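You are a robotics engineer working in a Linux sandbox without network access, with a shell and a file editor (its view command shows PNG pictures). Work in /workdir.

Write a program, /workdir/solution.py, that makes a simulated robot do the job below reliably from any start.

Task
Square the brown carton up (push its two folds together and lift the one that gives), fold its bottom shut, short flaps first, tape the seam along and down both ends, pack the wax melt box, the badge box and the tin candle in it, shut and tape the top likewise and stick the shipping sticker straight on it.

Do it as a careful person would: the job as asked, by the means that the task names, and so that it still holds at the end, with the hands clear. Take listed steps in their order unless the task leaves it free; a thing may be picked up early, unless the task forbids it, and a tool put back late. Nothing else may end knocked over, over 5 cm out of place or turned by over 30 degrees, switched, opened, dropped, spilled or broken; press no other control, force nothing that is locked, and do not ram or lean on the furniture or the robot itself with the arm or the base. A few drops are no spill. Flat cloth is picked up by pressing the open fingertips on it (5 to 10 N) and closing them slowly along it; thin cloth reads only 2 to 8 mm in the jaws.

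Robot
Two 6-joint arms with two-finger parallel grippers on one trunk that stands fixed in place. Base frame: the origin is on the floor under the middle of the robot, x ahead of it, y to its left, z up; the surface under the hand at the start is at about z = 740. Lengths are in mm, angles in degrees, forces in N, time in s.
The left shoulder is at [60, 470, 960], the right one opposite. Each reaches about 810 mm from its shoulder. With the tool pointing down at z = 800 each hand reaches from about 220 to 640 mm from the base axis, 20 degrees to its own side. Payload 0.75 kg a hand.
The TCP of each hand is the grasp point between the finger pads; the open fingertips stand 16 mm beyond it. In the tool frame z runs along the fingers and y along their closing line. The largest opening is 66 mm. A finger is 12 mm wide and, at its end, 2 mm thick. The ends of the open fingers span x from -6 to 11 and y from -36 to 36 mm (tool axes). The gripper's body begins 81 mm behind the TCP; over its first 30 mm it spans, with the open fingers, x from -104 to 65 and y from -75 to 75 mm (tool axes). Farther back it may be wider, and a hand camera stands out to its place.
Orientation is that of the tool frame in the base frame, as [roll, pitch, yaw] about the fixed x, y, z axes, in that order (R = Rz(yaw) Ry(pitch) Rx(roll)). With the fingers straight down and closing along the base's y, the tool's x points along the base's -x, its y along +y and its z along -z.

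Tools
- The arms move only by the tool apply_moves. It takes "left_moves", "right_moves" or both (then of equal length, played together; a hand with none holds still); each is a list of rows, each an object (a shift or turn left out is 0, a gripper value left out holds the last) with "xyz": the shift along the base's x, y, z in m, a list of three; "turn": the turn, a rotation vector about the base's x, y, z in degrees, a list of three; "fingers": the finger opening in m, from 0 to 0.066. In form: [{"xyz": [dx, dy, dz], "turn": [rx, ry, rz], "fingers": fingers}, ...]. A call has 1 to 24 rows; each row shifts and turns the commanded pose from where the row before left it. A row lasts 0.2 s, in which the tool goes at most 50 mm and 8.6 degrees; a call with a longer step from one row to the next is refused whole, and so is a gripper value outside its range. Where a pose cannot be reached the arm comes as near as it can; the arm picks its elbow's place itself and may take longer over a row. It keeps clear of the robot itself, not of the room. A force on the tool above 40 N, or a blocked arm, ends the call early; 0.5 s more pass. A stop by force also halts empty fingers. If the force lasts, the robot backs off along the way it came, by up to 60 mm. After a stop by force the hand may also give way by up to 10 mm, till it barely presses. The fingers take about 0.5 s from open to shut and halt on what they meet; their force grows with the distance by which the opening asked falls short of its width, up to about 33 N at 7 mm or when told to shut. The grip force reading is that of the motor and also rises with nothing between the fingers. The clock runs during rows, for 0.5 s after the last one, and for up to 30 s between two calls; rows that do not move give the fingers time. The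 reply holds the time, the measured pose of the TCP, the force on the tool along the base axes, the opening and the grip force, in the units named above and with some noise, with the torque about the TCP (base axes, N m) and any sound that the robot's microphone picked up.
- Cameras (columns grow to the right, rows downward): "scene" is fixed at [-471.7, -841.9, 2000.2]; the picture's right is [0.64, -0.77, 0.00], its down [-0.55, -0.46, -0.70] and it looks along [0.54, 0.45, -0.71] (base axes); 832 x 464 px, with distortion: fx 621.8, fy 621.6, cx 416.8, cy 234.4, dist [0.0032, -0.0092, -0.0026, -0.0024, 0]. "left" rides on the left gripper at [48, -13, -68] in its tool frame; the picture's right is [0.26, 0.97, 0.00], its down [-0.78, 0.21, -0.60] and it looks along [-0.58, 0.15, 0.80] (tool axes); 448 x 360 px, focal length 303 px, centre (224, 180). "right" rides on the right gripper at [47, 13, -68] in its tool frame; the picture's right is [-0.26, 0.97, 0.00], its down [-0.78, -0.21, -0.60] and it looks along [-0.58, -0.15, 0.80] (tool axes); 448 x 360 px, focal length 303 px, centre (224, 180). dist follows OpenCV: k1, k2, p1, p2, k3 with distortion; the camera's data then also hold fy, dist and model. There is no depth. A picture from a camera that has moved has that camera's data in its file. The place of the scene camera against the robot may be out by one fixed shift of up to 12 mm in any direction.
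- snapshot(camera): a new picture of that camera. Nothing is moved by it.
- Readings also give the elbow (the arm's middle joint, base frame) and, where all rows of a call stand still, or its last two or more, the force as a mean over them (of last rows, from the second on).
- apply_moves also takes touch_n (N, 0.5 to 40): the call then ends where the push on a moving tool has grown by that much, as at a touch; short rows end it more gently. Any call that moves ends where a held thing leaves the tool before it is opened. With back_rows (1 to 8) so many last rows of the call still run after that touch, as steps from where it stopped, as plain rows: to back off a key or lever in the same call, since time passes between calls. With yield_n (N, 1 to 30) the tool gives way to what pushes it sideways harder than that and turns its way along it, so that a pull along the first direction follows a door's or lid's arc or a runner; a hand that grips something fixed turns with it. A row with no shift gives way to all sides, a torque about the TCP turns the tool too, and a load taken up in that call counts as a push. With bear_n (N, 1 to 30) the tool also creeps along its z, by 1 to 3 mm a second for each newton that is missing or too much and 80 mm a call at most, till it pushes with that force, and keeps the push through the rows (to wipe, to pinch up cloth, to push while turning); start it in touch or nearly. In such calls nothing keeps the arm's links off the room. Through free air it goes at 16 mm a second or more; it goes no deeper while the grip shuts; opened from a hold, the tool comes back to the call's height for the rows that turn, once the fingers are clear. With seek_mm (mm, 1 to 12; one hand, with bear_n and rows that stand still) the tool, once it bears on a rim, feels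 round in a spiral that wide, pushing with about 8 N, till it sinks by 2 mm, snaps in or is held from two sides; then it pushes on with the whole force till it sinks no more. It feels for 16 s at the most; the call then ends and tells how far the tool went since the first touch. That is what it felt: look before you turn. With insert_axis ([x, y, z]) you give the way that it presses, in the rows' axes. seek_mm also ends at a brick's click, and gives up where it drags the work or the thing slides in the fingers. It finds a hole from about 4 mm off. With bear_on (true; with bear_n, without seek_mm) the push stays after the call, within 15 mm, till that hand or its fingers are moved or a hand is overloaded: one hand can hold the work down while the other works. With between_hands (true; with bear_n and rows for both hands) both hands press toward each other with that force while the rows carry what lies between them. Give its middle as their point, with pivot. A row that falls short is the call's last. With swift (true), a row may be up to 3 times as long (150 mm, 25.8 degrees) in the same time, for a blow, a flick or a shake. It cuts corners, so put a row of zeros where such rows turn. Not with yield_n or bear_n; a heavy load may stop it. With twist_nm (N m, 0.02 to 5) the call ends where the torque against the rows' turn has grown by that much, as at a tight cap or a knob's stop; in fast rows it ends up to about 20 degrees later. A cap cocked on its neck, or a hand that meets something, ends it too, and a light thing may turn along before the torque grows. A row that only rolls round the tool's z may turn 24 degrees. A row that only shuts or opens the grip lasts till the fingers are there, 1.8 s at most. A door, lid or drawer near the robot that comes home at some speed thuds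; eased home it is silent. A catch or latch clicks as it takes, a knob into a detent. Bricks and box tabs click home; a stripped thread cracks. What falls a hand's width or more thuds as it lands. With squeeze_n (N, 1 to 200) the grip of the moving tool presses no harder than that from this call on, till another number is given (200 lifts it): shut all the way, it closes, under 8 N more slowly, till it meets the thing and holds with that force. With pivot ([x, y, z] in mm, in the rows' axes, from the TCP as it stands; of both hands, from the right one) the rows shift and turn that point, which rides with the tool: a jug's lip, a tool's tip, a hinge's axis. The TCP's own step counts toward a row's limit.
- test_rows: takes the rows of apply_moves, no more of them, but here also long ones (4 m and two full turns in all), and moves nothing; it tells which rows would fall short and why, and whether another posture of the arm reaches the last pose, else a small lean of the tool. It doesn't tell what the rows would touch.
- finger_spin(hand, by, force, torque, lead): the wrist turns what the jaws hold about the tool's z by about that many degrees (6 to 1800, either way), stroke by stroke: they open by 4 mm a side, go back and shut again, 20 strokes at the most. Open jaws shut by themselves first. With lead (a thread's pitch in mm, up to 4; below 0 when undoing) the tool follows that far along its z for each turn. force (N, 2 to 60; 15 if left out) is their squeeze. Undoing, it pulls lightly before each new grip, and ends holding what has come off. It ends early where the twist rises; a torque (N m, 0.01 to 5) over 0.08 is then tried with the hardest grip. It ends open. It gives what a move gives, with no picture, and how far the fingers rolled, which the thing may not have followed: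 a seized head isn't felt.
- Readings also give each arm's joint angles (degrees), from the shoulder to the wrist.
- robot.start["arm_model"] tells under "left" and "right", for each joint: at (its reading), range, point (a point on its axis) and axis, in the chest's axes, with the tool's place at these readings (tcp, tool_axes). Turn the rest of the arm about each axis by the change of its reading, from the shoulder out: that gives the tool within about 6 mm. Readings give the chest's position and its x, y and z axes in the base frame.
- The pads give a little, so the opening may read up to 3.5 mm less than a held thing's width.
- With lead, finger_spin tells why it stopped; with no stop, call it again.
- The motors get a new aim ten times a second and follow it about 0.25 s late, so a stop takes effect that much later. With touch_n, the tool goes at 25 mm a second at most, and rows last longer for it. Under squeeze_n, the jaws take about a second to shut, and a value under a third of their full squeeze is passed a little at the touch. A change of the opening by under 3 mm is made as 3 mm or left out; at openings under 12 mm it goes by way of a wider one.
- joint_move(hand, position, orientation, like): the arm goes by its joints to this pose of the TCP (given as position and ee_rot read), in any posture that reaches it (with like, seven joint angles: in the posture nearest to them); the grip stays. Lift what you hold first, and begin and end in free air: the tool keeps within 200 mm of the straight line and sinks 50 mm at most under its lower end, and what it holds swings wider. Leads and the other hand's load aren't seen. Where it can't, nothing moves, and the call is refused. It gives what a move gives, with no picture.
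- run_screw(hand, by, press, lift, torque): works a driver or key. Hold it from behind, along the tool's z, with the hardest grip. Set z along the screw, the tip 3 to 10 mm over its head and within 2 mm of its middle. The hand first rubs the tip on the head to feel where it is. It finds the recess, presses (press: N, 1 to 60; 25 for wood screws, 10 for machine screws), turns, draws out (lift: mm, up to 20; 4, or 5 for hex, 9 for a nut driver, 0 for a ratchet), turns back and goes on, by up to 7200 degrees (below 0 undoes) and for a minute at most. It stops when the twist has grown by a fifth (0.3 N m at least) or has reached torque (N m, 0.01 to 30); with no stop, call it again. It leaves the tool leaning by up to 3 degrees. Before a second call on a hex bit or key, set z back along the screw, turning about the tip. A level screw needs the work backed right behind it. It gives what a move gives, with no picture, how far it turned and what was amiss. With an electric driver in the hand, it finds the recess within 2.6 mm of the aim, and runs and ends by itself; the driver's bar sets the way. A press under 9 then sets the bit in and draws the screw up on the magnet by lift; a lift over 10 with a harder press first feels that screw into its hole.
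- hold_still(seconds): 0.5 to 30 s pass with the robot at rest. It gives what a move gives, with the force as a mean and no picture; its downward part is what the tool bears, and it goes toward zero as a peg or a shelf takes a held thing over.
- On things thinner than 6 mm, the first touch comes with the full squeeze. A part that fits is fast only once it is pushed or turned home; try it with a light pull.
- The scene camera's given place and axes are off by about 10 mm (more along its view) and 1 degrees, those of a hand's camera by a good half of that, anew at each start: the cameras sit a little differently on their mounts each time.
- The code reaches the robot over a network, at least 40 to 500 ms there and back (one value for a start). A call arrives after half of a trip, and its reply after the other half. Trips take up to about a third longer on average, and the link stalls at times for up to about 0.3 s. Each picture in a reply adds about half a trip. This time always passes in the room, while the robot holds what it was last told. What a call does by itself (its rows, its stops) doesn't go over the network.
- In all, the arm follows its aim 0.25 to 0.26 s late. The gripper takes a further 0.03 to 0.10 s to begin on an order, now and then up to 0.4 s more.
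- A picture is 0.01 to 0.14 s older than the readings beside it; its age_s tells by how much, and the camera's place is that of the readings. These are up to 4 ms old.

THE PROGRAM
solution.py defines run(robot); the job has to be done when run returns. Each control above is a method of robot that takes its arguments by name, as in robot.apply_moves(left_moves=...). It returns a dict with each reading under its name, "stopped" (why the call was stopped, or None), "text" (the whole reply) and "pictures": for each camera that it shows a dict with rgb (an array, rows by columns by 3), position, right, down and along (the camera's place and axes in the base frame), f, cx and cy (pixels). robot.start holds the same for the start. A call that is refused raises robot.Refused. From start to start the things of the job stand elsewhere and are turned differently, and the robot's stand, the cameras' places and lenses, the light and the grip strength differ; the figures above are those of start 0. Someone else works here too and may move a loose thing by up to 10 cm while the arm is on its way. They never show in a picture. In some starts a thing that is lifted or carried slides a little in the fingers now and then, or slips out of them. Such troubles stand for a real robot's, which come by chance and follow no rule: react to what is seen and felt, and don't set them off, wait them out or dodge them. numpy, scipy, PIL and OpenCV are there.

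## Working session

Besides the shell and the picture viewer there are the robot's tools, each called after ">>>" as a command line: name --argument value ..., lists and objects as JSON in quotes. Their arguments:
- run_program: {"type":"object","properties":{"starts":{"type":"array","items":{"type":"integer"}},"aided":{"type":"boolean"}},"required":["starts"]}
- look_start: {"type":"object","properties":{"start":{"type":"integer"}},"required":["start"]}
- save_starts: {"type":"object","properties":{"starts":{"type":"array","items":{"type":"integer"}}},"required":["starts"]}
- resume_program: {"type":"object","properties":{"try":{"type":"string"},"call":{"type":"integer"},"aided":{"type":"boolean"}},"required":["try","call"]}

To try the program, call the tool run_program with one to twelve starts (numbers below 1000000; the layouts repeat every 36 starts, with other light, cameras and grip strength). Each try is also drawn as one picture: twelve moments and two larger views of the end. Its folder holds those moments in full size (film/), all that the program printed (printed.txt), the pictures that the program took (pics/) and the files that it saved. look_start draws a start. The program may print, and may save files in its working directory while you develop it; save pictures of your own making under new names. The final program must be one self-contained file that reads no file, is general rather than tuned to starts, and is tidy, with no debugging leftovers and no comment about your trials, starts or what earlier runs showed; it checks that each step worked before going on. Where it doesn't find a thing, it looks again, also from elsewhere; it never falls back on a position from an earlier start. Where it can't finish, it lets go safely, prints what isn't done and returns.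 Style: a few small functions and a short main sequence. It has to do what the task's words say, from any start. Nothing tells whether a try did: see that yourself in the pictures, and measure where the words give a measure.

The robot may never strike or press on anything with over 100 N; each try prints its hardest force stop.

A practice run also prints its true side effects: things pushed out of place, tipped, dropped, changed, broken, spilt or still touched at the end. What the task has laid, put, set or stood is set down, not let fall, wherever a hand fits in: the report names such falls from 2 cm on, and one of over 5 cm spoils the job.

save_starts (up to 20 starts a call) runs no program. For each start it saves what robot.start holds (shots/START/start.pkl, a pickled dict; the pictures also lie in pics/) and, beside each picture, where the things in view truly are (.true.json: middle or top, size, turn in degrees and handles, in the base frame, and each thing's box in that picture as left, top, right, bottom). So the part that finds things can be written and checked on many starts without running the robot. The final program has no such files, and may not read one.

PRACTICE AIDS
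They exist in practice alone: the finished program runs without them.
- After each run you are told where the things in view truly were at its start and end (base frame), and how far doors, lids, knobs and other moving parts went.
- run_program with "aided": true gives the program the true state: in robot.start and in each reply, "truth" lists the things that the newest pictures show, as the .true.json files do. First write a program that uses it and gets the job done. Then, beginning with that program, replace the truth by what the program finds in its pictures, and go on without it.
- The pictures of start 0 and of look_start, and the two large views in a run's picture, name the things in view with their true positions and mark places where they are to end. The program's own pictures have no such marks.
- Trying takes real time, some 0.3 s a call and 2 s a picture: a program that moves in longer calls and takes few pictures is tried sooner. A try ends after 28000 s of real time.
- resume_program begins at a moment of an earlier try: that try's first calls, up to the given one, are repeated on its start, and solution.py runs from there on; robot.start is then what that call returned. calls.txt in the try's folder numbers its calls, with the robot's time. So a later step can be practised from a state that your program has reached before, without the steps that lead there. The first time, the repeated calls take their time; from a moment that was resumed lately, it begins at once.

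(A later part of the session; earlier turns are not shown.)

```bash
cd /workdir; ls; wc -l src/*.py tools/*
```

```text
pics
runs
shots
solution.py
src
start0
tools
view
   157 src/p1_geometry.py
   281 src/p2_arms.py
   117 src/p3_vision.py
   253 src/p4_things.py
   147 src/p5_job.py
   107 src/p6_goods.py
   238 src/p7_carton.py
   167 src/p8_tape.py
   119 src/p8b_label.py
    56 src/p9_main.py
   256 tools/base.py
   115 tools/base_old.py
    10 tools/bd
    30 tools/cal1.py
    40 tools/cal2.py
    26 tools/colstat.py
     9 tools/crop.py
   153 tools/dev.py
    22 tools/dry
    24 tools/e1.py
    17 tools/e10.py
    26 tools/e11.py
    14 tools/e12.py
    23 tools/e13.py
    18 tools/e14.py
    34 tools/e15.py
    43 tools/e16.py
    38 tools/e17.py
    29 tools/e18.py
    16 tools/e19.py
    22 tools/e2.py
    36 tools/e20.py
    12 tools/e21.py
    36 tools/e22.py
    19 tools/e23.py
    25 tools/e24.py
    33 tools/e25.py
    11 tools/e26.py
    33 tools/e27.py
    20 tools/e28.py
    14 tools/e29.py
    19 tools/e3.py
    11 tools/e30.py
    23 tools/e31.py
    21 tools/e32.py
    25 tools/e33.py
    15 tools/e34.py
    12 tools/e35.py
    16 tools/e36.py
    15 tools/e37.py
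    13 tools/e38.py
    26 tools/e39.py
    24 tools/e4.py
    13 tools/e40.py
    21 tools/e41.py
    26 tools/e42.py
    18 tools/e43.py
    18 tools/e44.py
    23 tools/e45.py
    23 tools/e46.py
    18 tools/e47.py
    23 tools/e48.py
     6 tools/e49.py
    22 tools/e5.py
    19 tools/e50.py
    33 tools/e51.py
    17 tools/e52.py
    14 tools/e53.py
    16 tools/e54.py
    17 tools/e55.py
    29 tools/e6.py
    27 tools/e7.py
    15 tools/e8.py
    16 tools/e9.py
    13 tools/ed.py
    21 tools/fric.py
    25 tools/fric2.py
    13 tools/kfit.py
    20 tools/layouts.py
     2 tools/lg
    10 tools/mk
     9 tools/mk_h.py
    71 tools/mock.py
    23 tools/mock_extra.py
     2 tools/mockall
    11 tools/o2.py
    32 tools/off.py
    19 tools/ortho.py
    14 tools/sheet.py
    23 tools/show.py
     3 tools/st
    14 tools/tp.py
    58 tools/vis.py
    20 tools/why.py
     5 tools/x1.py
     7 tools/x2.py
  3895 total
```

```bash
cd /workdir; cat src/p1*.py src/p2*.py
```

```text
"""Erects, packs, tapes and labels the brown carton with two arms.

Lengths are in mm, angles in degrees and forces in N, all in the base frame.
"""
import itertools
from typing import NamedTuple

import cv2
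import numpy as np
from scipy.ndimage import binary_fill_holes, map_coordinates
from scipy.optimize import least_squares
from scipy.sparse import coo_matrix
from scipy.sparse.csgraph import connected_components
from scipy.spatial import cKDTree
from scipy.spatial.transform import Rotation


class Trouble(Exception):
    """A step could not be done."""


# ---------------------------------------------------------------- geometry

def vec(*values):
    return np.array(values, float)


X, Y, UP = np.eye(3)
ZERO = np.zeros(3)
TABLE = 740.0
norm = np.linalg.norm


def unit(v):
    return np.asarray(v, float) / norm(v)


def sind(angle):
    return np.sin(np.radians(angle))


def cosd(angle):
    return np.cos(np.radians(angle))


def wrap(angle, period=360):
    return (angle + period / 2) % period - period / 2


def heading(angle):
    return vec(cosd(angle), sind(angle), 0)


def slope(direction, angle):
    return direction * cosd(angle) + UP * sind(angle)


def bearing(v):
    return np.degrees(np.arctan2(v[1], v[0]))


def rotation(vector):
    return cv2.Rodrigues(np.radians(vector))[0]


def rotvec(R):
    return Rotation.from_matrix(R).as_rotvec(degrees=True)


def frame(z, x):
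    """The axes with this z whose x is nearest to the given one."""
    z = unit(z)
    x = unit(x - z * (x @ z))
    return np.c_[x, np.cross(z, x), z]


def leaning(towards, angle):
    """The direction of downward fingers whose wrist leans towards one side."""
    return -towards * sind(angle) - UP * cosd(angle)


class Pose(NamedTuple):
    """A place and axes; for a hand, those of the point between its fingertips."""
    p: np.ndarray
    R: np.ndarray
    fingers: float = None
    push: np.ndarray = ZERO

    def moved(self, shift):
        return self._replace(p=self.p + shift)

    def opened(self, fingers):
        return self._replace(fingers=fingers)

    def pushing(self, push):
        return self._replace(push=push)

    def carry(self, local):
        return Pose(self.p + self.R @ local.p, self.R @ local.R)

    def inverse(self):
        return Pose(-self.R.T @ self.p, self.R.T)

    def towards(self, other, part):
        R = rotation(part * rotvec(other.R @ self.R.T)) @ self.R
        return Pose(self.p + part * (other.p - self.p), R, other.fingers,
                    self.push + part * (other.push - self.push))

    def steps_to(self, other, shift, turn):
        need = max(norm(other.p - self.p) / shift, norm(rotvec(other.R @ self.R.T)) / turn,
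                   norm(other.push - self.push) / 3)
        return max(1, int(np.ceil(need - 1e-6)))


def on_table(x, y, angle, height=0):
    return Pose(vec(x, y, TABLE + height), rotation(angle * UP))


def slab(corner, a, b, c):
    return corner + np.array(list(itertools.product((0, 1), repeat=3))) @ np.array([a, b, c])


def block(centre, size):
    return slab(centre - vec(*size) / 2, *np.diag(size))


def drum(centre, radius, height):
    return np.array([centre + radius * heading(a) + z * UP for a in range(0, 360, 18) for z in (-height / 2, height / 2)])


def placed(pose, parts):
    return [pose.p + part @ pose.R.T for part in parts]


def cloud(slabs):
    """Points that fill the slabs."""
    points = []
    for corners in slabs:
        edges = corners[[4, 2, 1]] - corners[0]
        blends = np.meshgrid(*[np.linspace(0, 1, int(norm(edge) / 9) + 2) for edge in edges])
        points.append(corners[0] + np.reshape(blends, (3, -1)).T @ edges)
    return np.vstack(points)


def gap(obstacles, slabs):
    """How near the slabs come to the obstacles (a tree of points), up to 40 mm."""
    return min(obstacles.query(cloud(slabs), distance_upper_bound=40)[0].min(), 40)


def choose(options, score, enough):
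    """The first option that scores enough, or else the best."""
    scored = []
    for option in options:
        scored.append((score(option), option))
        if scored[-1][0] >= enough:
            break
    return max(scored, key=lambda pair: pair[0])[1]

# ---------------------------------------------------------------- arms

LIMITS = vec([-175, 175], [-104, 70], [2, 178], [-175, 175], [-105, 126], [-175, 175])
STIFFNESS = vec(72, 380, 300, 30, 115, 30)  # of the joints, N m per radian
UPPER_ARM, FOREARM, HAND, TIP = vec(60, 0, 300), 300, 216, 16
OPEN = 66
HAND_PARTS = [slab(vec(-8, 33 * side, 0), 16 * X, 3 * side * Y, vec(0, 24 * side, -68)) for side in (1, -1)] + [
    block(vec(0, 0, -112), (36, 150, 30)), block(vec(-82, 0, -122), (44, 42, 36)),
    block(vec(56, 0, -90), (18, 30, 16)), block(vec(0, 0, -170), (50, 60, 90))]
ROBOT_FRONT = block(vec(160, 0, 790), (20, 1200, 90))


class Arm:
    """One arm's kinematics, with its calibration and its joints' sag, play and give."""

    def __init__(self, name, side, home):
        self.name, self.side, self.home = name, side, home
        self.shoulder = vec(60, 470 * side, 960)
        self.offsets, self.shift = np.zeros(6), ZERO
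        self.mount = self.finger_mask = None
        self.drop_load()

    def drop_load(self):
        self.tool, self.weight, self.centre = ZERO, 0, ZERO

    def forward(self, q):
        R = rotation(-self.side * q[0] * UP) @ rotation(q[1] * Y)
        p = self.shoulder + R @ UPPER_ARM
        R = R @ rotation(q[2] * Y)
        p = p + FOREARM * R[:, 2]
        R = R @ rotation(-self.side * q[3] * UP) @ rotation(q[4] * Y) @ rotation(-self.side * q[5] * UP)
        return Pose(p + HAND * R[:, 2], R)

    def inverse(self, pose):
        """The joint angles of both wrist postures, or none beyond reach."""
        wrist = pose.p - HAND * pose.R[:, 2] - self.shoulder
        upper, kink = norm(UPPER_ARM), np.arctan2(UPPER_ARM[0], UPPER_ARM[2])
        cosine = (wrist @ wrist - upper ** 2 - FOREARM ** 2) / (2 * upper * FOREARM)
        if abs(cosine) > 1:
            return []
        bend = np.arccos(cosine)
        lift = (np.arctan2(norm(wrist[:2]), wrist[2])
                - np.arctan2(FOREARM * np.sin(bend), upper + FOREARM * cosine))
        swing, lift, bend = bearing(wrist), np.degrees(lift - kink), np.degrees(bend + kink)
        M = (rotation(swing * UP) @ rotation((lift + bend) * Y)).T @ pose.R
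        first, last = bearing(M[:, 2]), bearing(M[2] * [-1, 1, 1])
        tilt = np.degrees(np.arccos(np.clip(M[2, 2], -1, 1)))
        signs = vec(-self.side, 1, 1, -self.side, 1, -self.side)
        return [wrap(signs * vec(swing, lift, bend, first + flip, sign * tilt, last + flip))
                for flip, sign in ((0, 1), (180, -1))]

    def true(self, q):
        return self.forward(q + self.offsets).moved(self.shift)

    def postures(self, pose):
        return [q - self.offsets for q in self.inverse(pose.moved(-self.shift))]

    def nearest(self, options, q):
        if not options:
            raise Trouble(f"a place is out of the {self.name} arm's reach")
        return min((q + wrap(option - q) for option in options), key=lambda option: abs(option - q).sum())

    def follow(self, path, q):
        """The ease of a path (how far the joints stay from their ends and from straight), and its last joint angles."""
        ease = np.inf
        for a, b in zip(path[:1] + path, path):
            count = a.steps_to(b, 50, 12)
            for k in range(1, count + 1):
                options = self.postures(a.towards(b, k / count))
                if not options:
                    return -999, q
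                q = self.nearest(options, q)
                ease = min(ease, (q - LIMITS[:, 0]).min(), (LIMITS[:, 1] - q).min(), abs(q[4]) - 8, q[2] - 25)
        return ease, q

    def way_home(self, pose, q):
        """The ease of the way home, the joint angles there, and the pose there: turned as it is, or more easily."""
        z = pose.R[:, 2]
        turns = (Rotation.align_vectors([aim], [z])[0].as_matrix() for aim in (z, -UP, z + .7 * X - .3 * UP))
        ends = (Pose(self.home, turn @ pose.R, OPEN) for turn in turns)
        return choose(((*self.follow([pose, end], q), end) for end in ends), lambda way: way[0], 12)

    def best_posture(self, path):
        """The ease of the path, from home and back there, and the joint angles to begin it with."""
        options = [(-999, None)]
        for q in self.postures(path[0]):
            ease, last = self.follow(path, q)
            if ease >= 0:
                there, q, _ = self.way_home(path[0], q)
                ease = min(ease, there, self.way_home(path[-1], last)[0])
            options.append((ease, q))
        return max(options, key=lambda option: option[0])

    def easiest(self, paths):
        return choose(paths, lambda path: self.best_posture(path)[0], 10)

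    def sag_and_play(self, q):
        pose = self.forward(q)
        reach = norm((pose.p - 116 * pose.R[:, 2] - self.shoulder)[:2]) / 1000
        return vec(0, 2.4 * reach, .4, 0, 0, 0), vec(.12, .33 + 1.05 * reach, .3, .2, .25, .12)

    def give(self, q, pose):
        """How far the joints give under the pose's push and the load's weight."""
        force = pose.push + self.weight * UP
        if not force.any():
            return 0
        torque = np.cross(pose.R @ self.tool, pose.push) + np.cross(pose.R @ self.centre, self.weight * UP)
        here = self.forward(q)
        nudged = [self.forward(q + .01 * joint) for joint in np.eye(6)]
        work = vec(*[force @ (n.p - here.p) + torque @ np.radians(rotvec(n.R @ here.R.T)) for n in nudged])
        return np.degrees(work / 1000 / np.radians(.01) / STIFFNESS)

    def read(self, reply):
        R = Rotation.from_euler("xyz", reply[self.name + "_ee_rot"], degrees=True).as_matrix()
        tips = Pose(reply[self.name + "_position"] + TIP * R[:, 2], R)
        rough = np.delete(reply[self.name + "_joint angles"], 2)
        self.q = self.nearest(self.inverse(tips), rough) if rough[2] > 25 and abs(rough[4]) > 8 else rough
        self.pose = self.true(self.q)
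        self.force = vec(*reply[self.name + "_contact_force"])
        self.torque = vec(*reply[self.name + "_ft_torque"])
        self.opening = reply[self.name + "_opening"]

    def settle(self, sent=None):
        """Takes the present pose as the goal, after a stop or a move by the joints."""
        self.goal, self.wanted, self.turned_at = self.pose, self.q, self.q
        self.way, self.travel, self.bias = np.zeros((3, 6))
        self.sent = sent or self.forward(self.q)

    def command(self, pose):
        """What must be sent for the hand to come to rest at the pose, with its push."""
        q = self.wanted = self.nearest(self.postures(pose), self.wanted)
        change = q - self.turned_at
        moves = abs(change) > .1
        self.travel = np.where(moves, self.travel * (np.sign(change) == self.way) + abs(change), self.travel)
        self.way = np.where(moves, np.sign(change), self.way)
        self.turned_at = np.where(moves, q, self.turned_at)
        sag, play = self.sag_and_play(q)
        return self.forward(q - sag - self.bias + play * self.way + self.give(q, pose))

    def rows_to(self, target, count, fingers):
        tcp = [pose.p - TIP * pose.R[:, 2] for pose in (self.sent, target)]
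        row = {"xyz": list((tcp[1] - tcp[0]) / count / 1000), "turn": list(rotvec(target.R @ self.sent.R.T) / count)}
        if fingers is not None:
            row["fingers"] = fingers / 1000
        self.sent = target
        return [row] * count

    def learn(self):
        """Corrects for what is left of the error after a move through free air."""
        error = self.q - self.wanted
        if abs(error).max() < 1.5:
            self.bias = np.clip(self.bias + .7 * error * (self.travel > .8), -.8, .8)

    @property
    def lag(self):
        return self.goal.p - self.pose.p


class Rig:
    """The robot: moves its arms along paths of poses and takes pictures."""

    def __init__(self, robot):
        self.robot, self.heard = robot, ""
        self.left = Arm("left", 1, vec(340, 220, 1030))
        self.right = Arm("right", -1, vec(360, -400, 1030))
        self.arms = (self.left, self.right)
        self.scene_error, self.table_tones = np.zeros(6), {}
        self.take(robot.start)
        for arm in self.arms:
            arm.settle()
            picture = robot.start["pictures"][arm.name]
            arm.given_mount = arm.mount = arm.forward(arm.q).inverse().carry(camera_pose(picture))

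    def take(self, reply):
        for arm in self.arms:
            arm.read(reply)
        self.heard += " ".join(line for line in reply["text"].split("\n") if line.startswith("heard"))

    def move(self, paths, step=40, turn=7, free=False, **options):
        """Plays equally long paths for one or both arms; it is trouble if they end early."""
        rows = {arm: [] for arm in paths}
        for poses in zip(*paths.values()):
            count = max(arm.goal.steps_to(pose, step, turn) for arm, pose in zip(paths, poses))
            for k in range(1, count + 1):
                targets = [arm.command(arm.goal.towards(pose, k / count)) for arm, pose in zip(paths, poses)]
                split = max(arm.sent.steps_to(target, 46, 8.3) for arm, target in zip(paths, targets))
                for arm, pose, target in zip(paths, poses, targets):
                    rows[arm] += arm.rows_to(target, split, pose.fingers)
            for arm, pose in zip(paths, poses):
                arm.goal = pose.opened(None)
        for first in range(0, max(map(len, rows.values())), 24):
            batch = {arm.name + "_moves": rows[arm][first:first + 24] for arm in rows}
            reply = self.robot.apply_moves(**batch, **options)
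            self.take(reply)
            stop = reply["stopped"] or ("out of reach" if "out of reach" in reply["text"] else None)
            if stop:
                for arm in self.arms if "measured one" in reply["text"] else paths:
                    arm.settle()
                raise Trouble(f"a move was stopped: {stop}")
        if free:
            for arm in paths:
                arm.learn()

    def go(self, arm, *path, **options):
        self.move({arm: path}, **options)

    def grip(self, arm, fingers, **options):
        self.go(arm, *[arm.goal.opened(fingers)] * 5, **options)

    def take_hold(self, arm, width, squeeze=200):
        self.grip(arm, 0, squeeze_n=squeeze)
        self.check_hold(arm, width)

    def check_hold(self, arm, width):
        if not width - 5 < arm.opening < width + 4:
            raise Trouble(f"the {arm.name} hand has no proper hold")

    def wait(self, seconds):
        self.take(self.robot.hold_still(seconds=seconds))

    def jump(self, arm, q):
        """Goes by the joints, which is safe only high above the table; if need be with the wrist raised."""
        raised = [np.r_[0, -20, 100, arm.q[3:] + part * (q - arm.q)[3:]] for part in (0, .33, .67, 1)]
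        for stops in ([q], raised + [q]):
            try:
                for stop in stops:
                    sent = arm.forward(stop - arm.sag_and_play(stop)[0])
                    angles = Rotation.from_matrix(sent.R).as_euler("xyz", degrees=True)
                    self.take(self.robot.joint_move(hand=arm.name, position=list(sent.p - TIP * sent.R[:, 2]),
                                                    orientation=list(angles), like=list(np.insert(stop, 2, 0))))
                    arm.settle(sent)
                return
            except self.robot.Refused:
                continue
        raise Trouble(f"the {arm.name} arm finds no way to its next posture")

    def enter(self, paths):
        """Takes the hands to the first poses of their paths, in postures that can follow them."""
        for arm, path in paths.items():
            ease, q = arm.best_posture(path)
            if ease < 0:
                raise Trouble(f"the {arm.name} arm cannot follow its path")
            self.jump(arm, q)
        self.move({arm: path[:1] for arm, path in paths.items()}, free=True)

    def leave(self, *arms):
        self.move({arm: [arm.way_home(arm.goal, arm.q)[2]] * 3 for arm in arms})

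    def back_off(self, *arms):
        """Lets go and takes the hands home from wherever they are."""
        for arm in arms:
            arm.drop_load()
            back = arm.pose.moved(-40 * arm.pose.R[:, 2])
            ways = [[arm.pose.opened(min(arm.opening + 14, OPEN))] * 4, [back], [back.moved(70 * UP)]]
            for way in ways * int(norm(arm.pose.p - arm.home) > 150) + [[arm.way_home(arm.pose, arm.q)[2]] * 3]:
                try:
                    self.go(arm, *way, step=25)
                except Trouble:
                    arm.settle()

    def touch_table(self, arms):
        """Lowers the hands until each stalls under a growing force; gives their heights then."""
        seen, heights = {arm: [] for arm in arms}, {}
        for _ in range(25):
            self.move({arm: [arm.goal.moved(-UP)] for arm in arms if arm not in heights})
            for arm in set(arms) - set(heights):
                seen[arm].append((arm.pose.p[2], arm.force[2]))
                z, force = np.transpose(seen[arm])
                rise = force[-1] - np.median(force[:-2]) if len(z) > 2 else 0
                if rise > 14 or rise > 5.5 and z[-3] - z[-1] < .6:
                    heights[arm] = z[-1]
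            if len(heights) == len(arms):
                return heights
        raise Trouble("the table is not where it should be")

    def view(self, arm=None):
        """A new picture from that arm's camera, or else from the scene camera."""
        name = arm.name if arm else "scene"
        return View(self, arm, self.robot.snapshot(camera=name)["pictures"][name])
```

```bash
cd /workdir; cat src/p3*.py src/p4*.py
```

```text
# ---------------------------------------------------------------- cameras

def camera_pose(picture):
    return Pose(vec(*picture["position"]), frame(vec(*picture["along"]), vec(*picture["right"])))


def nudge(pose, error):
    return pose.carry(Pose(error[:3], rotation(error[3:])))


class View:
    """A picture with the calibrated place of its camera."""

    def __init__(self, rig, arm, picture):
        self.rig, self.arm, self.q = rig, arm, arm.q if arm else None
        self.rgb, self.given = picture["rgb"], camera_pose(picture)
        self.focal = vec(picture["f"], picture.get("fy", picture["f"]))
        self.middle = vec(picture["cx"], picture["cy"]) - .5
        self.distortion = vec(*picture.get("dist", [0] * 5))
        self.layers = None
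        self.place()

    def place(self):
        arm = self.arm
        self.camera = arm.true(self.q).carry(arm.mount) if arm else nudge(self.given, self.rig.scene_error)

    def project(self, points):
        local = (points - self.camera.p) @ self.camera.R
        x, y = np.moveaxis(local[..., :2] / np.maximum(local[..., 2:], 1), -1, 0)
        k1, k2, p1, p2, k3 = self.distortion
        r = np.minimum(x * x + y * y, 1.5)
        bent = [x * k + 2 * p1 * x * y + p2 * (r + 2 * x * x), y * k + 2 * p2 * x * y + p1 * (r + 2 * y * y)]
        return self.middle + self.focal * np.stack(bent, -1)

    def local_rays(self, pixels):
        flat = cv2.undistortPoints(((pixels - self.middle) / self.focal).reshape(-1, 1, 2), np.eye(3), self.distortion)
        rays = np.c_[flat[:, 0], np.ones(len(flat))]
        return rays / norm(rays, axis=1)[:, None]


def features(view):
    grey = cv2.cvtColor(view.rgb, cv2.COLOR_RGB2GRAY)
    bright = cv2.blur(grey, (15, 15)) > .45 * np.percentile(grey, 85)
    finder = cv2.SIFT_create(1200, contrastThreshold=.02, enable_precise_upscale=True)
    keys, codes = finder.detectAndCompute(grey, np.uint8(bright))
    return np.array([key.pt for key in keys]).reshape(-1, 2), codes


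def track_features(views):
    """Spots seen in three or more views: for each sighting its view, its spot and its ray."""
    found = [features(view) for view in views]
    first = np.cumsum([0] + [len(pixels) for pixels, _ in found])
    links = []
    for (i, (a, codes_a)), (j, (b, codes_b)) in itertools.combinations(enumerate(found), 2):
        if min(len(a), len(b)) < 12:
            continue
        pairs = np.array([(m.queryIdx, m.trainIdx) for m, n in cv2.BFMatcher().knnMatch(codes_a, codes_b, 2)
                          if m.distance < .75 * n.distance and norm(a[m.queryIdx] - b[m.trainIdx]) > 3])
        if len(pairs) >= 12:
            agree = cv2.findHomography(a[pairs[:, 0]], b[pairs[:, 1]], cv2.RANSAC, 2)[1].ravel() > 0
            if agree.sum() >= 12:
                links += list(pairs[agree] + first[[i, j]])
    if not links:
        raise Trouble("no printed surface in view to calibrate the cameras on")
    graph = coo_matrix((np.ones(len(links)), np.array(links).T), shape=(first[-1], first[-1]))
    spot = connected_components(graph, directed=False)[1]
    seen_in = np.repeat(np.arange(len(views)), np.diff(first))
    rays = np.vstack([view.local_rays(pixels) for view, (pixels, _) in zip(views, found) if len(pixels)])
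    keep = np.bincount(spot)[spot] >= 3
    return seen_in[keep], np.unique(spot[keep], return_inverse=True)[1], rays[keep]


def triangulate(origins, rays, spot, weights):
    across = (np.eye(3) - rays[:, :, None] * rays[:, None]) * weights[:, None, None]
    left, right = np.zeros((spot.max() + 1, 3, 3)), np.zeros((spot.max() + 1, 3, 1))
    np.add.at(left, spot, across)
    np.add.at(right, spot, across @ origins[:, :, None])
    return np.linalg.solve(left + 1e-9 * np.eye(3), right)[..., 0]


ARM_DOUBT = vec(1, .4, .4, 3, 2, 2, 8, 8, 8, 4, 4, 4, .5, .5, .5)  # joints, shoulder, camera mount
SCENE_DOUBT = vec(12, 12, 20, 1, 1, 1)


def calibrate(rig, views):
    """Finds the joint offsets and camera mounts that make all views agree; gives the spots seen."""
    seen_in, spot, local = track_features(views)
    doubt = np.r_[ARM_DOUBT, ARM_DOUBT, SCENE_DOUBT]
    weights = np.ones(len(spot))

    def misses(errors):
        for arm, error in zip(rig.arms, errors[:30].reshape(2, 15)):
            arm.offsets, arm.shift, arm.mount = error[:6], error[6:9], nudge(arm.given_mount, error[9:])
        rig.scene_error = errors[30:]
        for view in views:
            view.place()
        origins = np.array([view.camera.p for view in views])[seen_in]
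        axes = np.array([view.camera.R for view in views])[seen_in]
        spots = triangulate(origins, np.einsum("nij,nj->ni", axes, local), spot, weights)
        sight = np.einsum("nji,nj->ni", axes, spots[spot] - origins)
        return 300 * (sight / norm(sight, axis=1)[:, None] - local)[:, :2], spots

    def cost(errors):
        pixels = misses(errors)[0] * np.sqrt(weights)[:, None]
        at_work = [arm.true(q).p - arm.forward(q).p for arm in rig.arms for q in [vec(45, 25, 90, 0, 65, 45)]]
        return np.r_[pixels.ravel(), errors / doubt, np.ravel(at_work) / 2]

    errors = np.zeros(len(doubt))
    for tolerance in (6, 3, 1.5, 1, .7, .7, None):
        errors = least_squares(cost, errors, x_scale=doubt, max_nfev=4).x
        pixels, spots = misses(errors)
        if tolerance:
            weights = 1 / (1 + (norm(pixels, axis=1) / tolerance) ** 2) ** 2
    return spots[np.bincount(spot, weights) > 2]


# ---------------------------------------------------------------- finding things

COLOURS = {  # log(red / green) and log(green / blue), against those of the table
    "table": (0, 0), "white": (-.05, -.12), "wall": (-.2, -.08), "card": (.17, .23), "tape": (.38, .6),
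    "red": (.95, .06), "yellow": (.18, .85), "pink": (.55, -.3), "rose": (.25, -.2), "teal": (-.55, -.14)}
TABLE_GRID = np.stack(np.meshgrid(np.arange(170., 700, 4), np.arange(-850., 460, 4), [TABLE], indexing="ij"), -1)[:, :, 0]


def tones(view):
    """For each pixel its two colour ratios and its brightness."""
    r, g, b = np.moveaxis(np.log(cv2.GaussianBlur(view.rgb.astype("f4"), (0, 0), .6) + 4), -1, 0)
    return np.dstack([r - g, g - b, np.maximum(np.maximum(r, g), b)])


def sample(image, pixels, outside=0):
    return map_coordinates(image, [pixels[..., 1], pixels[..., 0]], order=1, cval=outside)


def table_tone(views):
    seen = np.vstack([np.stack([sample(layer, view.project(TABLE_GRID[::4, ::4])).ravel()
                                for layer in np.moveaxis(tones(view), -1, 0)], -1) for view in views])
    seen = seen[(seen[:, 2] > 0) & (abs(seen[:, 0] - .04) < .12) & (abs(seen[:, 1] - .11) < .12)]
    return np.median(seen[seen[:, 2] > np.percentile(seen[:, 2], 90) - .25], axis=0)


def paint(view):
    """How far each pixel belongs to each colour; 'dark' is the robot, or the feeder."""
    if view.layers is None:
        tone = tones(view) - view.rig.table_tones[view.arm]
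        far = np.stack([norm(tone[..., :2] - colour, axis=-1) for colour in COLOURS.values()])
        share = np.exp((far.min(0) - far) / .06).astype("f4")
        view.layers = dict(zip(COLOURS, share / share.sum(0)))
        grey = view.layers["table"] + view.layers["white"] + view.layers["wall"]
        dark = np.clip((-.5 - .7 * (1 - grey) - tone[..., 2]) / .35, 0, 1).astype("f4")
        view.layers = {name: layer * (1 - dark) for name, layer in view.layers.items()}
        view.layers.update(dark=dark, light=tone[..., 2])
    return view.layers


def masks(view, colours):
    """Where the colours show, with the print on them filled in, and where the robot hides the view."""
    layers = paint(view)
    shown = sum(layers[name] for name in colours)
    hidden = np.float32(cv2.blur(layers["dark"], (3, 3)) > .45)
    if colours == ("dark",):
        return shown, 0 * hidden
    if colours == ("white",):
        shown = np.clip((shown + layers["wall"] - .25) / .35, 0, 1)
        return np.maximum(shown, binary_fill_holes(shown > .5)), view.arm.finger_mask if view.arm else hidden
    print_on_it = binary_fill_holes(shown > .5) & (layers["dark"] + layers["card"] < .5) * (colours[0] != "card")
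    return np.maximum(shown, print_on_it), hidden


def outline(view, parts):
    """Marks along the parts' outer contour (as blends of two corners, with normals), and the area inside it."""
    height, width = view.rgb.shape[:2]
    inside, marks, first = np.zeros((height, width), np.uint8), [], 0
    for part in parts:
        corners = view.project(part)
        hull = cv2.convexHull(corners.astype("f4"), returnPoints=False)[:, 0]
        cv2.fillConvexPoly(inside, np.int32(np.clip(corners[hull], -3000, 3000) * 16), 1, shift=4)
        for a, b in zip(hull, np.roll(hull, -1)):
            edge = corners[b] - corners[a]
            count = int(min(norm(edge) / 5 + .7, 60))
            marks += [(first + a, first + b, (k + .5) / count, *unit([edge[1], -edge[0]])) for k in range(count)]
        first += len(part)
    marks = np.reshape(marks, (-1, 5))
    beyond = mark_pixels(view, parts, marks) + 2.5 * marks[:, 3:]
    return marks[sample(inside, beyond, 1) == 0], inside


def mark_pixels(view, parts, marks):
    corners, blend = np.vstack(parts), marks[:, 2:3]
    return view.project(corners[marks[:, 0].astype(int)] * (1 - blend) + corners[marks[:, 1].astype(int)] * blend)


def find_edges(view, parts, shown, hidden, reach):
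    """Searches across the contour for the colour's edge: the marks that found it, where, and how many could."""
    marks, inside = outline(view, parts)
    start, normals = mark_pixels(view, parts, marks), marks[:, 3:]
    reach = max(2, round(reach * view.focal[0] / norm(parts[0].mean(0) - view.camera.p)))
    steps = np.arange(-reach - 2, reach + 2.1, .5)
    line = start[:, None] + steps[:, None] * normals[:, None]
    value, blocked = sample(shown, line), sample(hidden, line, 1) > .3
    blocked = blocked[:, :-8] | blocked[:, 4:-4] | blocked[:, 8:]
    drop = (value[:, :-8] - value[:, 8:] + value[:, 2:-6] - value[:, 6:-2]) * ~blocked
    best = np.argmax(drop * (1 - .3 * abs(steps[4:-4]) / reach), axis=1)
    near = drop ** 2 * (drop > 0) * (abs(np.arange(drop.shape[1]) - best[:, None]) <= 3)
    edge = start + normals * (near @ steps[4:-4] / (near.sum(1) + 1e-9))[:, None]
    found = drop[np.arange(len(drop)), best] > .8
    area = (inside > 0) & (hidden < .3)
    return marks[found], edge[found], ((~blocked[:, 2 * reach]).sum(), found.sum(), area.sum(), shown[area].sum())


def fit(shape, guess, doubt, views, colours, reaches=(20, 12, 7, 4, 2.5)):
    """The numbers that lay shape(numbers) on the colours' outline in all views, and how well it lies (0 to 1)."""
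    layers = [masks(view, colours) for view in views]
    guess, doubt, errors = vec(*guess), vec(*doubt), np.zeros(len(guess))

    def misses(errors):
        parts = shape(guess + errors * doubt)
        off = [((mark_pixels(view, parts, marks) - edges) * marks[:, 3:]).sum(1)
               for view, (marks, edges, _) in zip(views, found)]
        return np.concatenate(off + [errors])

    for reach in reaches:
        parts = shape(guess + errors * doubt)
        found = [find_edges(view, parts, *pair, reach) for view, pair in zip(views, layers)]
        errors = least_squares(misses, errors, loss="cauchy", f_scale=max(.7, reach / 5), max_nfev=8).x
    could, did, area, filled = np.sum([counts for _, _, counts in found], axis=0)
    return guess + errors * doubt, did / (could + 10) * np.sqrt(filled / (area + 1))


def best_fit(shape, guesses, doubt, views, colours):
    rough = [fit(shape, guess, doubt, views, colours, (30, 20, 12, 5)) for guess in guesses]
    return fit(shape, max(rough, key=lambda result: result[1])[0], doubt, views, colours, (7, 4, 2.5))


def spot(views, colours, height, size):
    """The place over the table where most views show the colours; a sticker must also have dark around it."""
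    def score(colours):
        votes, counts = 0, .5
        for view in views:
            shown, hidden = masks(view, colours)
            pixels = view.project(TABLE_GRID + height * UP)
            open_view = sample(hidden, pixels, 1) < .3
            votes, counts = votes + open_view * sample(shown, pixels), counts + open_view
        return cv2.GaussianBlur(np.float32(votes / counts) ** 2, (0, 0), size / 12, borderType=cv2.BORDER_CONSTANT)

    total = score(colours) * (score(("dark",)) if colours == ("white",) else 1)
    return TABLE_GRID[np.unravel_index(np.argmax(total), total.shape)]


class Thing:
    """A rigid thing on the table, with the parts that show its colours and those that take up room."""

    def __init__(self, name, colours, size, period=180, parts=None, solids=None):
        self.name, self.colours, self.size, self.period = name, colours, vec(*size), period
        self.solids = solids or [block(ZERO, size)]
        self.parts = parts or self.solids
        self.pose = None

    def lying(self, x, y, angle):
        return on_table(x, y, angle, self.size[2] / 2)

    def locate(self, views):
        """Fits the thing where it was last seen and, if that is doubtful, anywhere; tells whether it was found."""
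        def fit_from(guesses):
            return best_fit(lambda n: placed(self.lying(*n), self.parts), guesses, (30, 30, 30), views, self.colours)

        found = fit_from([(*self.pose.p[:2], bearing(self.pose.R[:, 0]))]) if self.pose else (None, 0)
        if found[1] < .6:
            centre = spot(views, self.colours, self.size[2] / 2 + self.parts[0][:, 2].max() - 5, self.size[1])
            angles = np.arange(self.period // 30) * 30 - self.period / 2
            guesses = [(*(centre - rotation(a * UP) @ self.parts[0].mean(0))[:2], a) for a in angles]
            found = max(found, fit_from(guesses), key=lambda result: result[1])
        if found[1] > .35:
            self.pose = self.lying(*found[0])
        return found[1] > .35


BOARD = 3.5
HALF_LENGTH, HALF_WIDTH = 106.75, 76.75  # from the carton's middle to its flaps' hinges
LONG_HINGE, SHORT_HINGE, FLAP = 51, 47, 75


class Carton(NamedTuple):
    """The carton's state. Its flap angles are those of the upper end, counted inwards from upright."""
    x: float
    y: float
    angle: float
    skew: float = 90
    right: float = 0
    far: float = 0
    left: float = 0
    near: float = 0
    stance: str = "lying"  # then "inverted", then "upright"

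    @property
    def u(self):
        """Along the seam, towards the 'far' short flap."""
        return heading(self.angle)

    @property
    def w(self):
        """Across the seam, towards the 'left' long flap."""
        return heading(self.angle + 90)

    @property
    def pose(self):
        lying = self.stance == "lying"
        height = {"lying": 75 * sind(self.skew) + BOARD, "inverted": LONG_HINGE + FLAP,
                  "upright": LONG_HINGE + BOARD / 2}[self.stance]
        return Pose(vec(self.x, self.y, TABLE + height), rotation(self.angle * UP) @ rotation(90 * lying * X))

    def at(self, along, across, height):
        """A point given from the middle of the shut top, or of the table under the lying carton."""
        level = TABLE if self.stance == "lying" else self.pose.p[2] + LONG_HINGE + BOARD / 2
        return vec(self.x, self.y, level + height) + along * self.u + across * self.w

    def parts(self):
        slant = 75 * heading(self.skew)
        corners = [-105 * X - slant, 105 * X - slant, 105 * X + slant, -105 * X + slant]
        parts = []
        for k, upper in enumerate((self.right, self.far, self.left, self.near)):
            a, side = corners[k], corners[(k + 1) % 4] - corners[k]
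            along, hinge = unit(side), (LONG_HINGE, SHORT_HINGE)[k % 2]
            out = np.cross(along, UP)
            parts.append(slab(a - hinge * UP, side, 2 * hinge * UP, BOARD * out))
            for end, fold in ((UP, upper), (-UP, 90 * (self.stance == "upright"))):
                face = out * cosd(fold) + end * sind(fold)
                root = a + 3 * along + hinge * end + BOARD / 2 * (out - face)
                parts.append(slab(root, side - 6 * along, FLAP * (end * cosd(fold) - out * sind(fold)), BOARD * face))
        return placed(self.pose, parts)

    def put(self, place):
        return self._replace(x=place[0], y=place[1], angle=place[2])

    def squared(self, skew=88):
        """The lying carton with its floor where it is and another skew."""
        x, y, _ = self.at(75 * (cosd(skew) - cosd(self.skew)), 0, 0)
        return self._replace(x=x, y=y, skew=skew)

    def is_at(self, place, distance=10, turn=5):
        return np.hypot(self.x - place[0], self.y - place[1]) < distance and abs(wrap(self.angle - place[2])) < turn


def fit_carton(views, guesses):
    """The state that lies best on the pictures, starting from each guess, and how well it lies."""
    def refine(carton, reaches):
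        free = [carton.stance != "lying" and not (k % 2 and fold > 60) for k, fold in enumerate(carton[4:8])]
        doubt = (25, 25, 15, 2 if carton.skew < 8 else 15, *np.where(free, 20, .01))
        numbers, quality = fit(lambda n: Carton(*n, carton.stance).parts(), carton[:8], doubt, views,
                               ("card", "tape"), reaches)
        return Carton(*numbers, carton.stance), quality

    fits = [refine(refine(guess, (30, 20, 12))[0], (7, 4, 2.5)) for guess in guesses]
    return max(fits, key=lambda result: result[1] + .04 * (result is fits[0]))


def find_flat_carton(views):
    """Its outline gives its place; the slots between the upper layer's flaps tell which fold is which."""
    x, y, _ = spot(views, ("card",), 5, 250)
    carton, quality = fit_carton(views, [Carton(x, y, angle, 2) for angle in range(-180, 0, 30)])

    def slot_light(candidate):
        across = np.r_[-115:-55:6, 60:120:6]
        lines = np.array([[candidate.at(along, b, 9) for b in across] for along in range(-36, -23)])
        return sum((lambda light: light.min() - np.median(light))(sample(paint(view)["light"], view.project(lines)).mean(1))
                   for view in views)

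    return min(carton, carton._replace(angle=wrap(carton.angle + 180)), key=slot_light), quality
```

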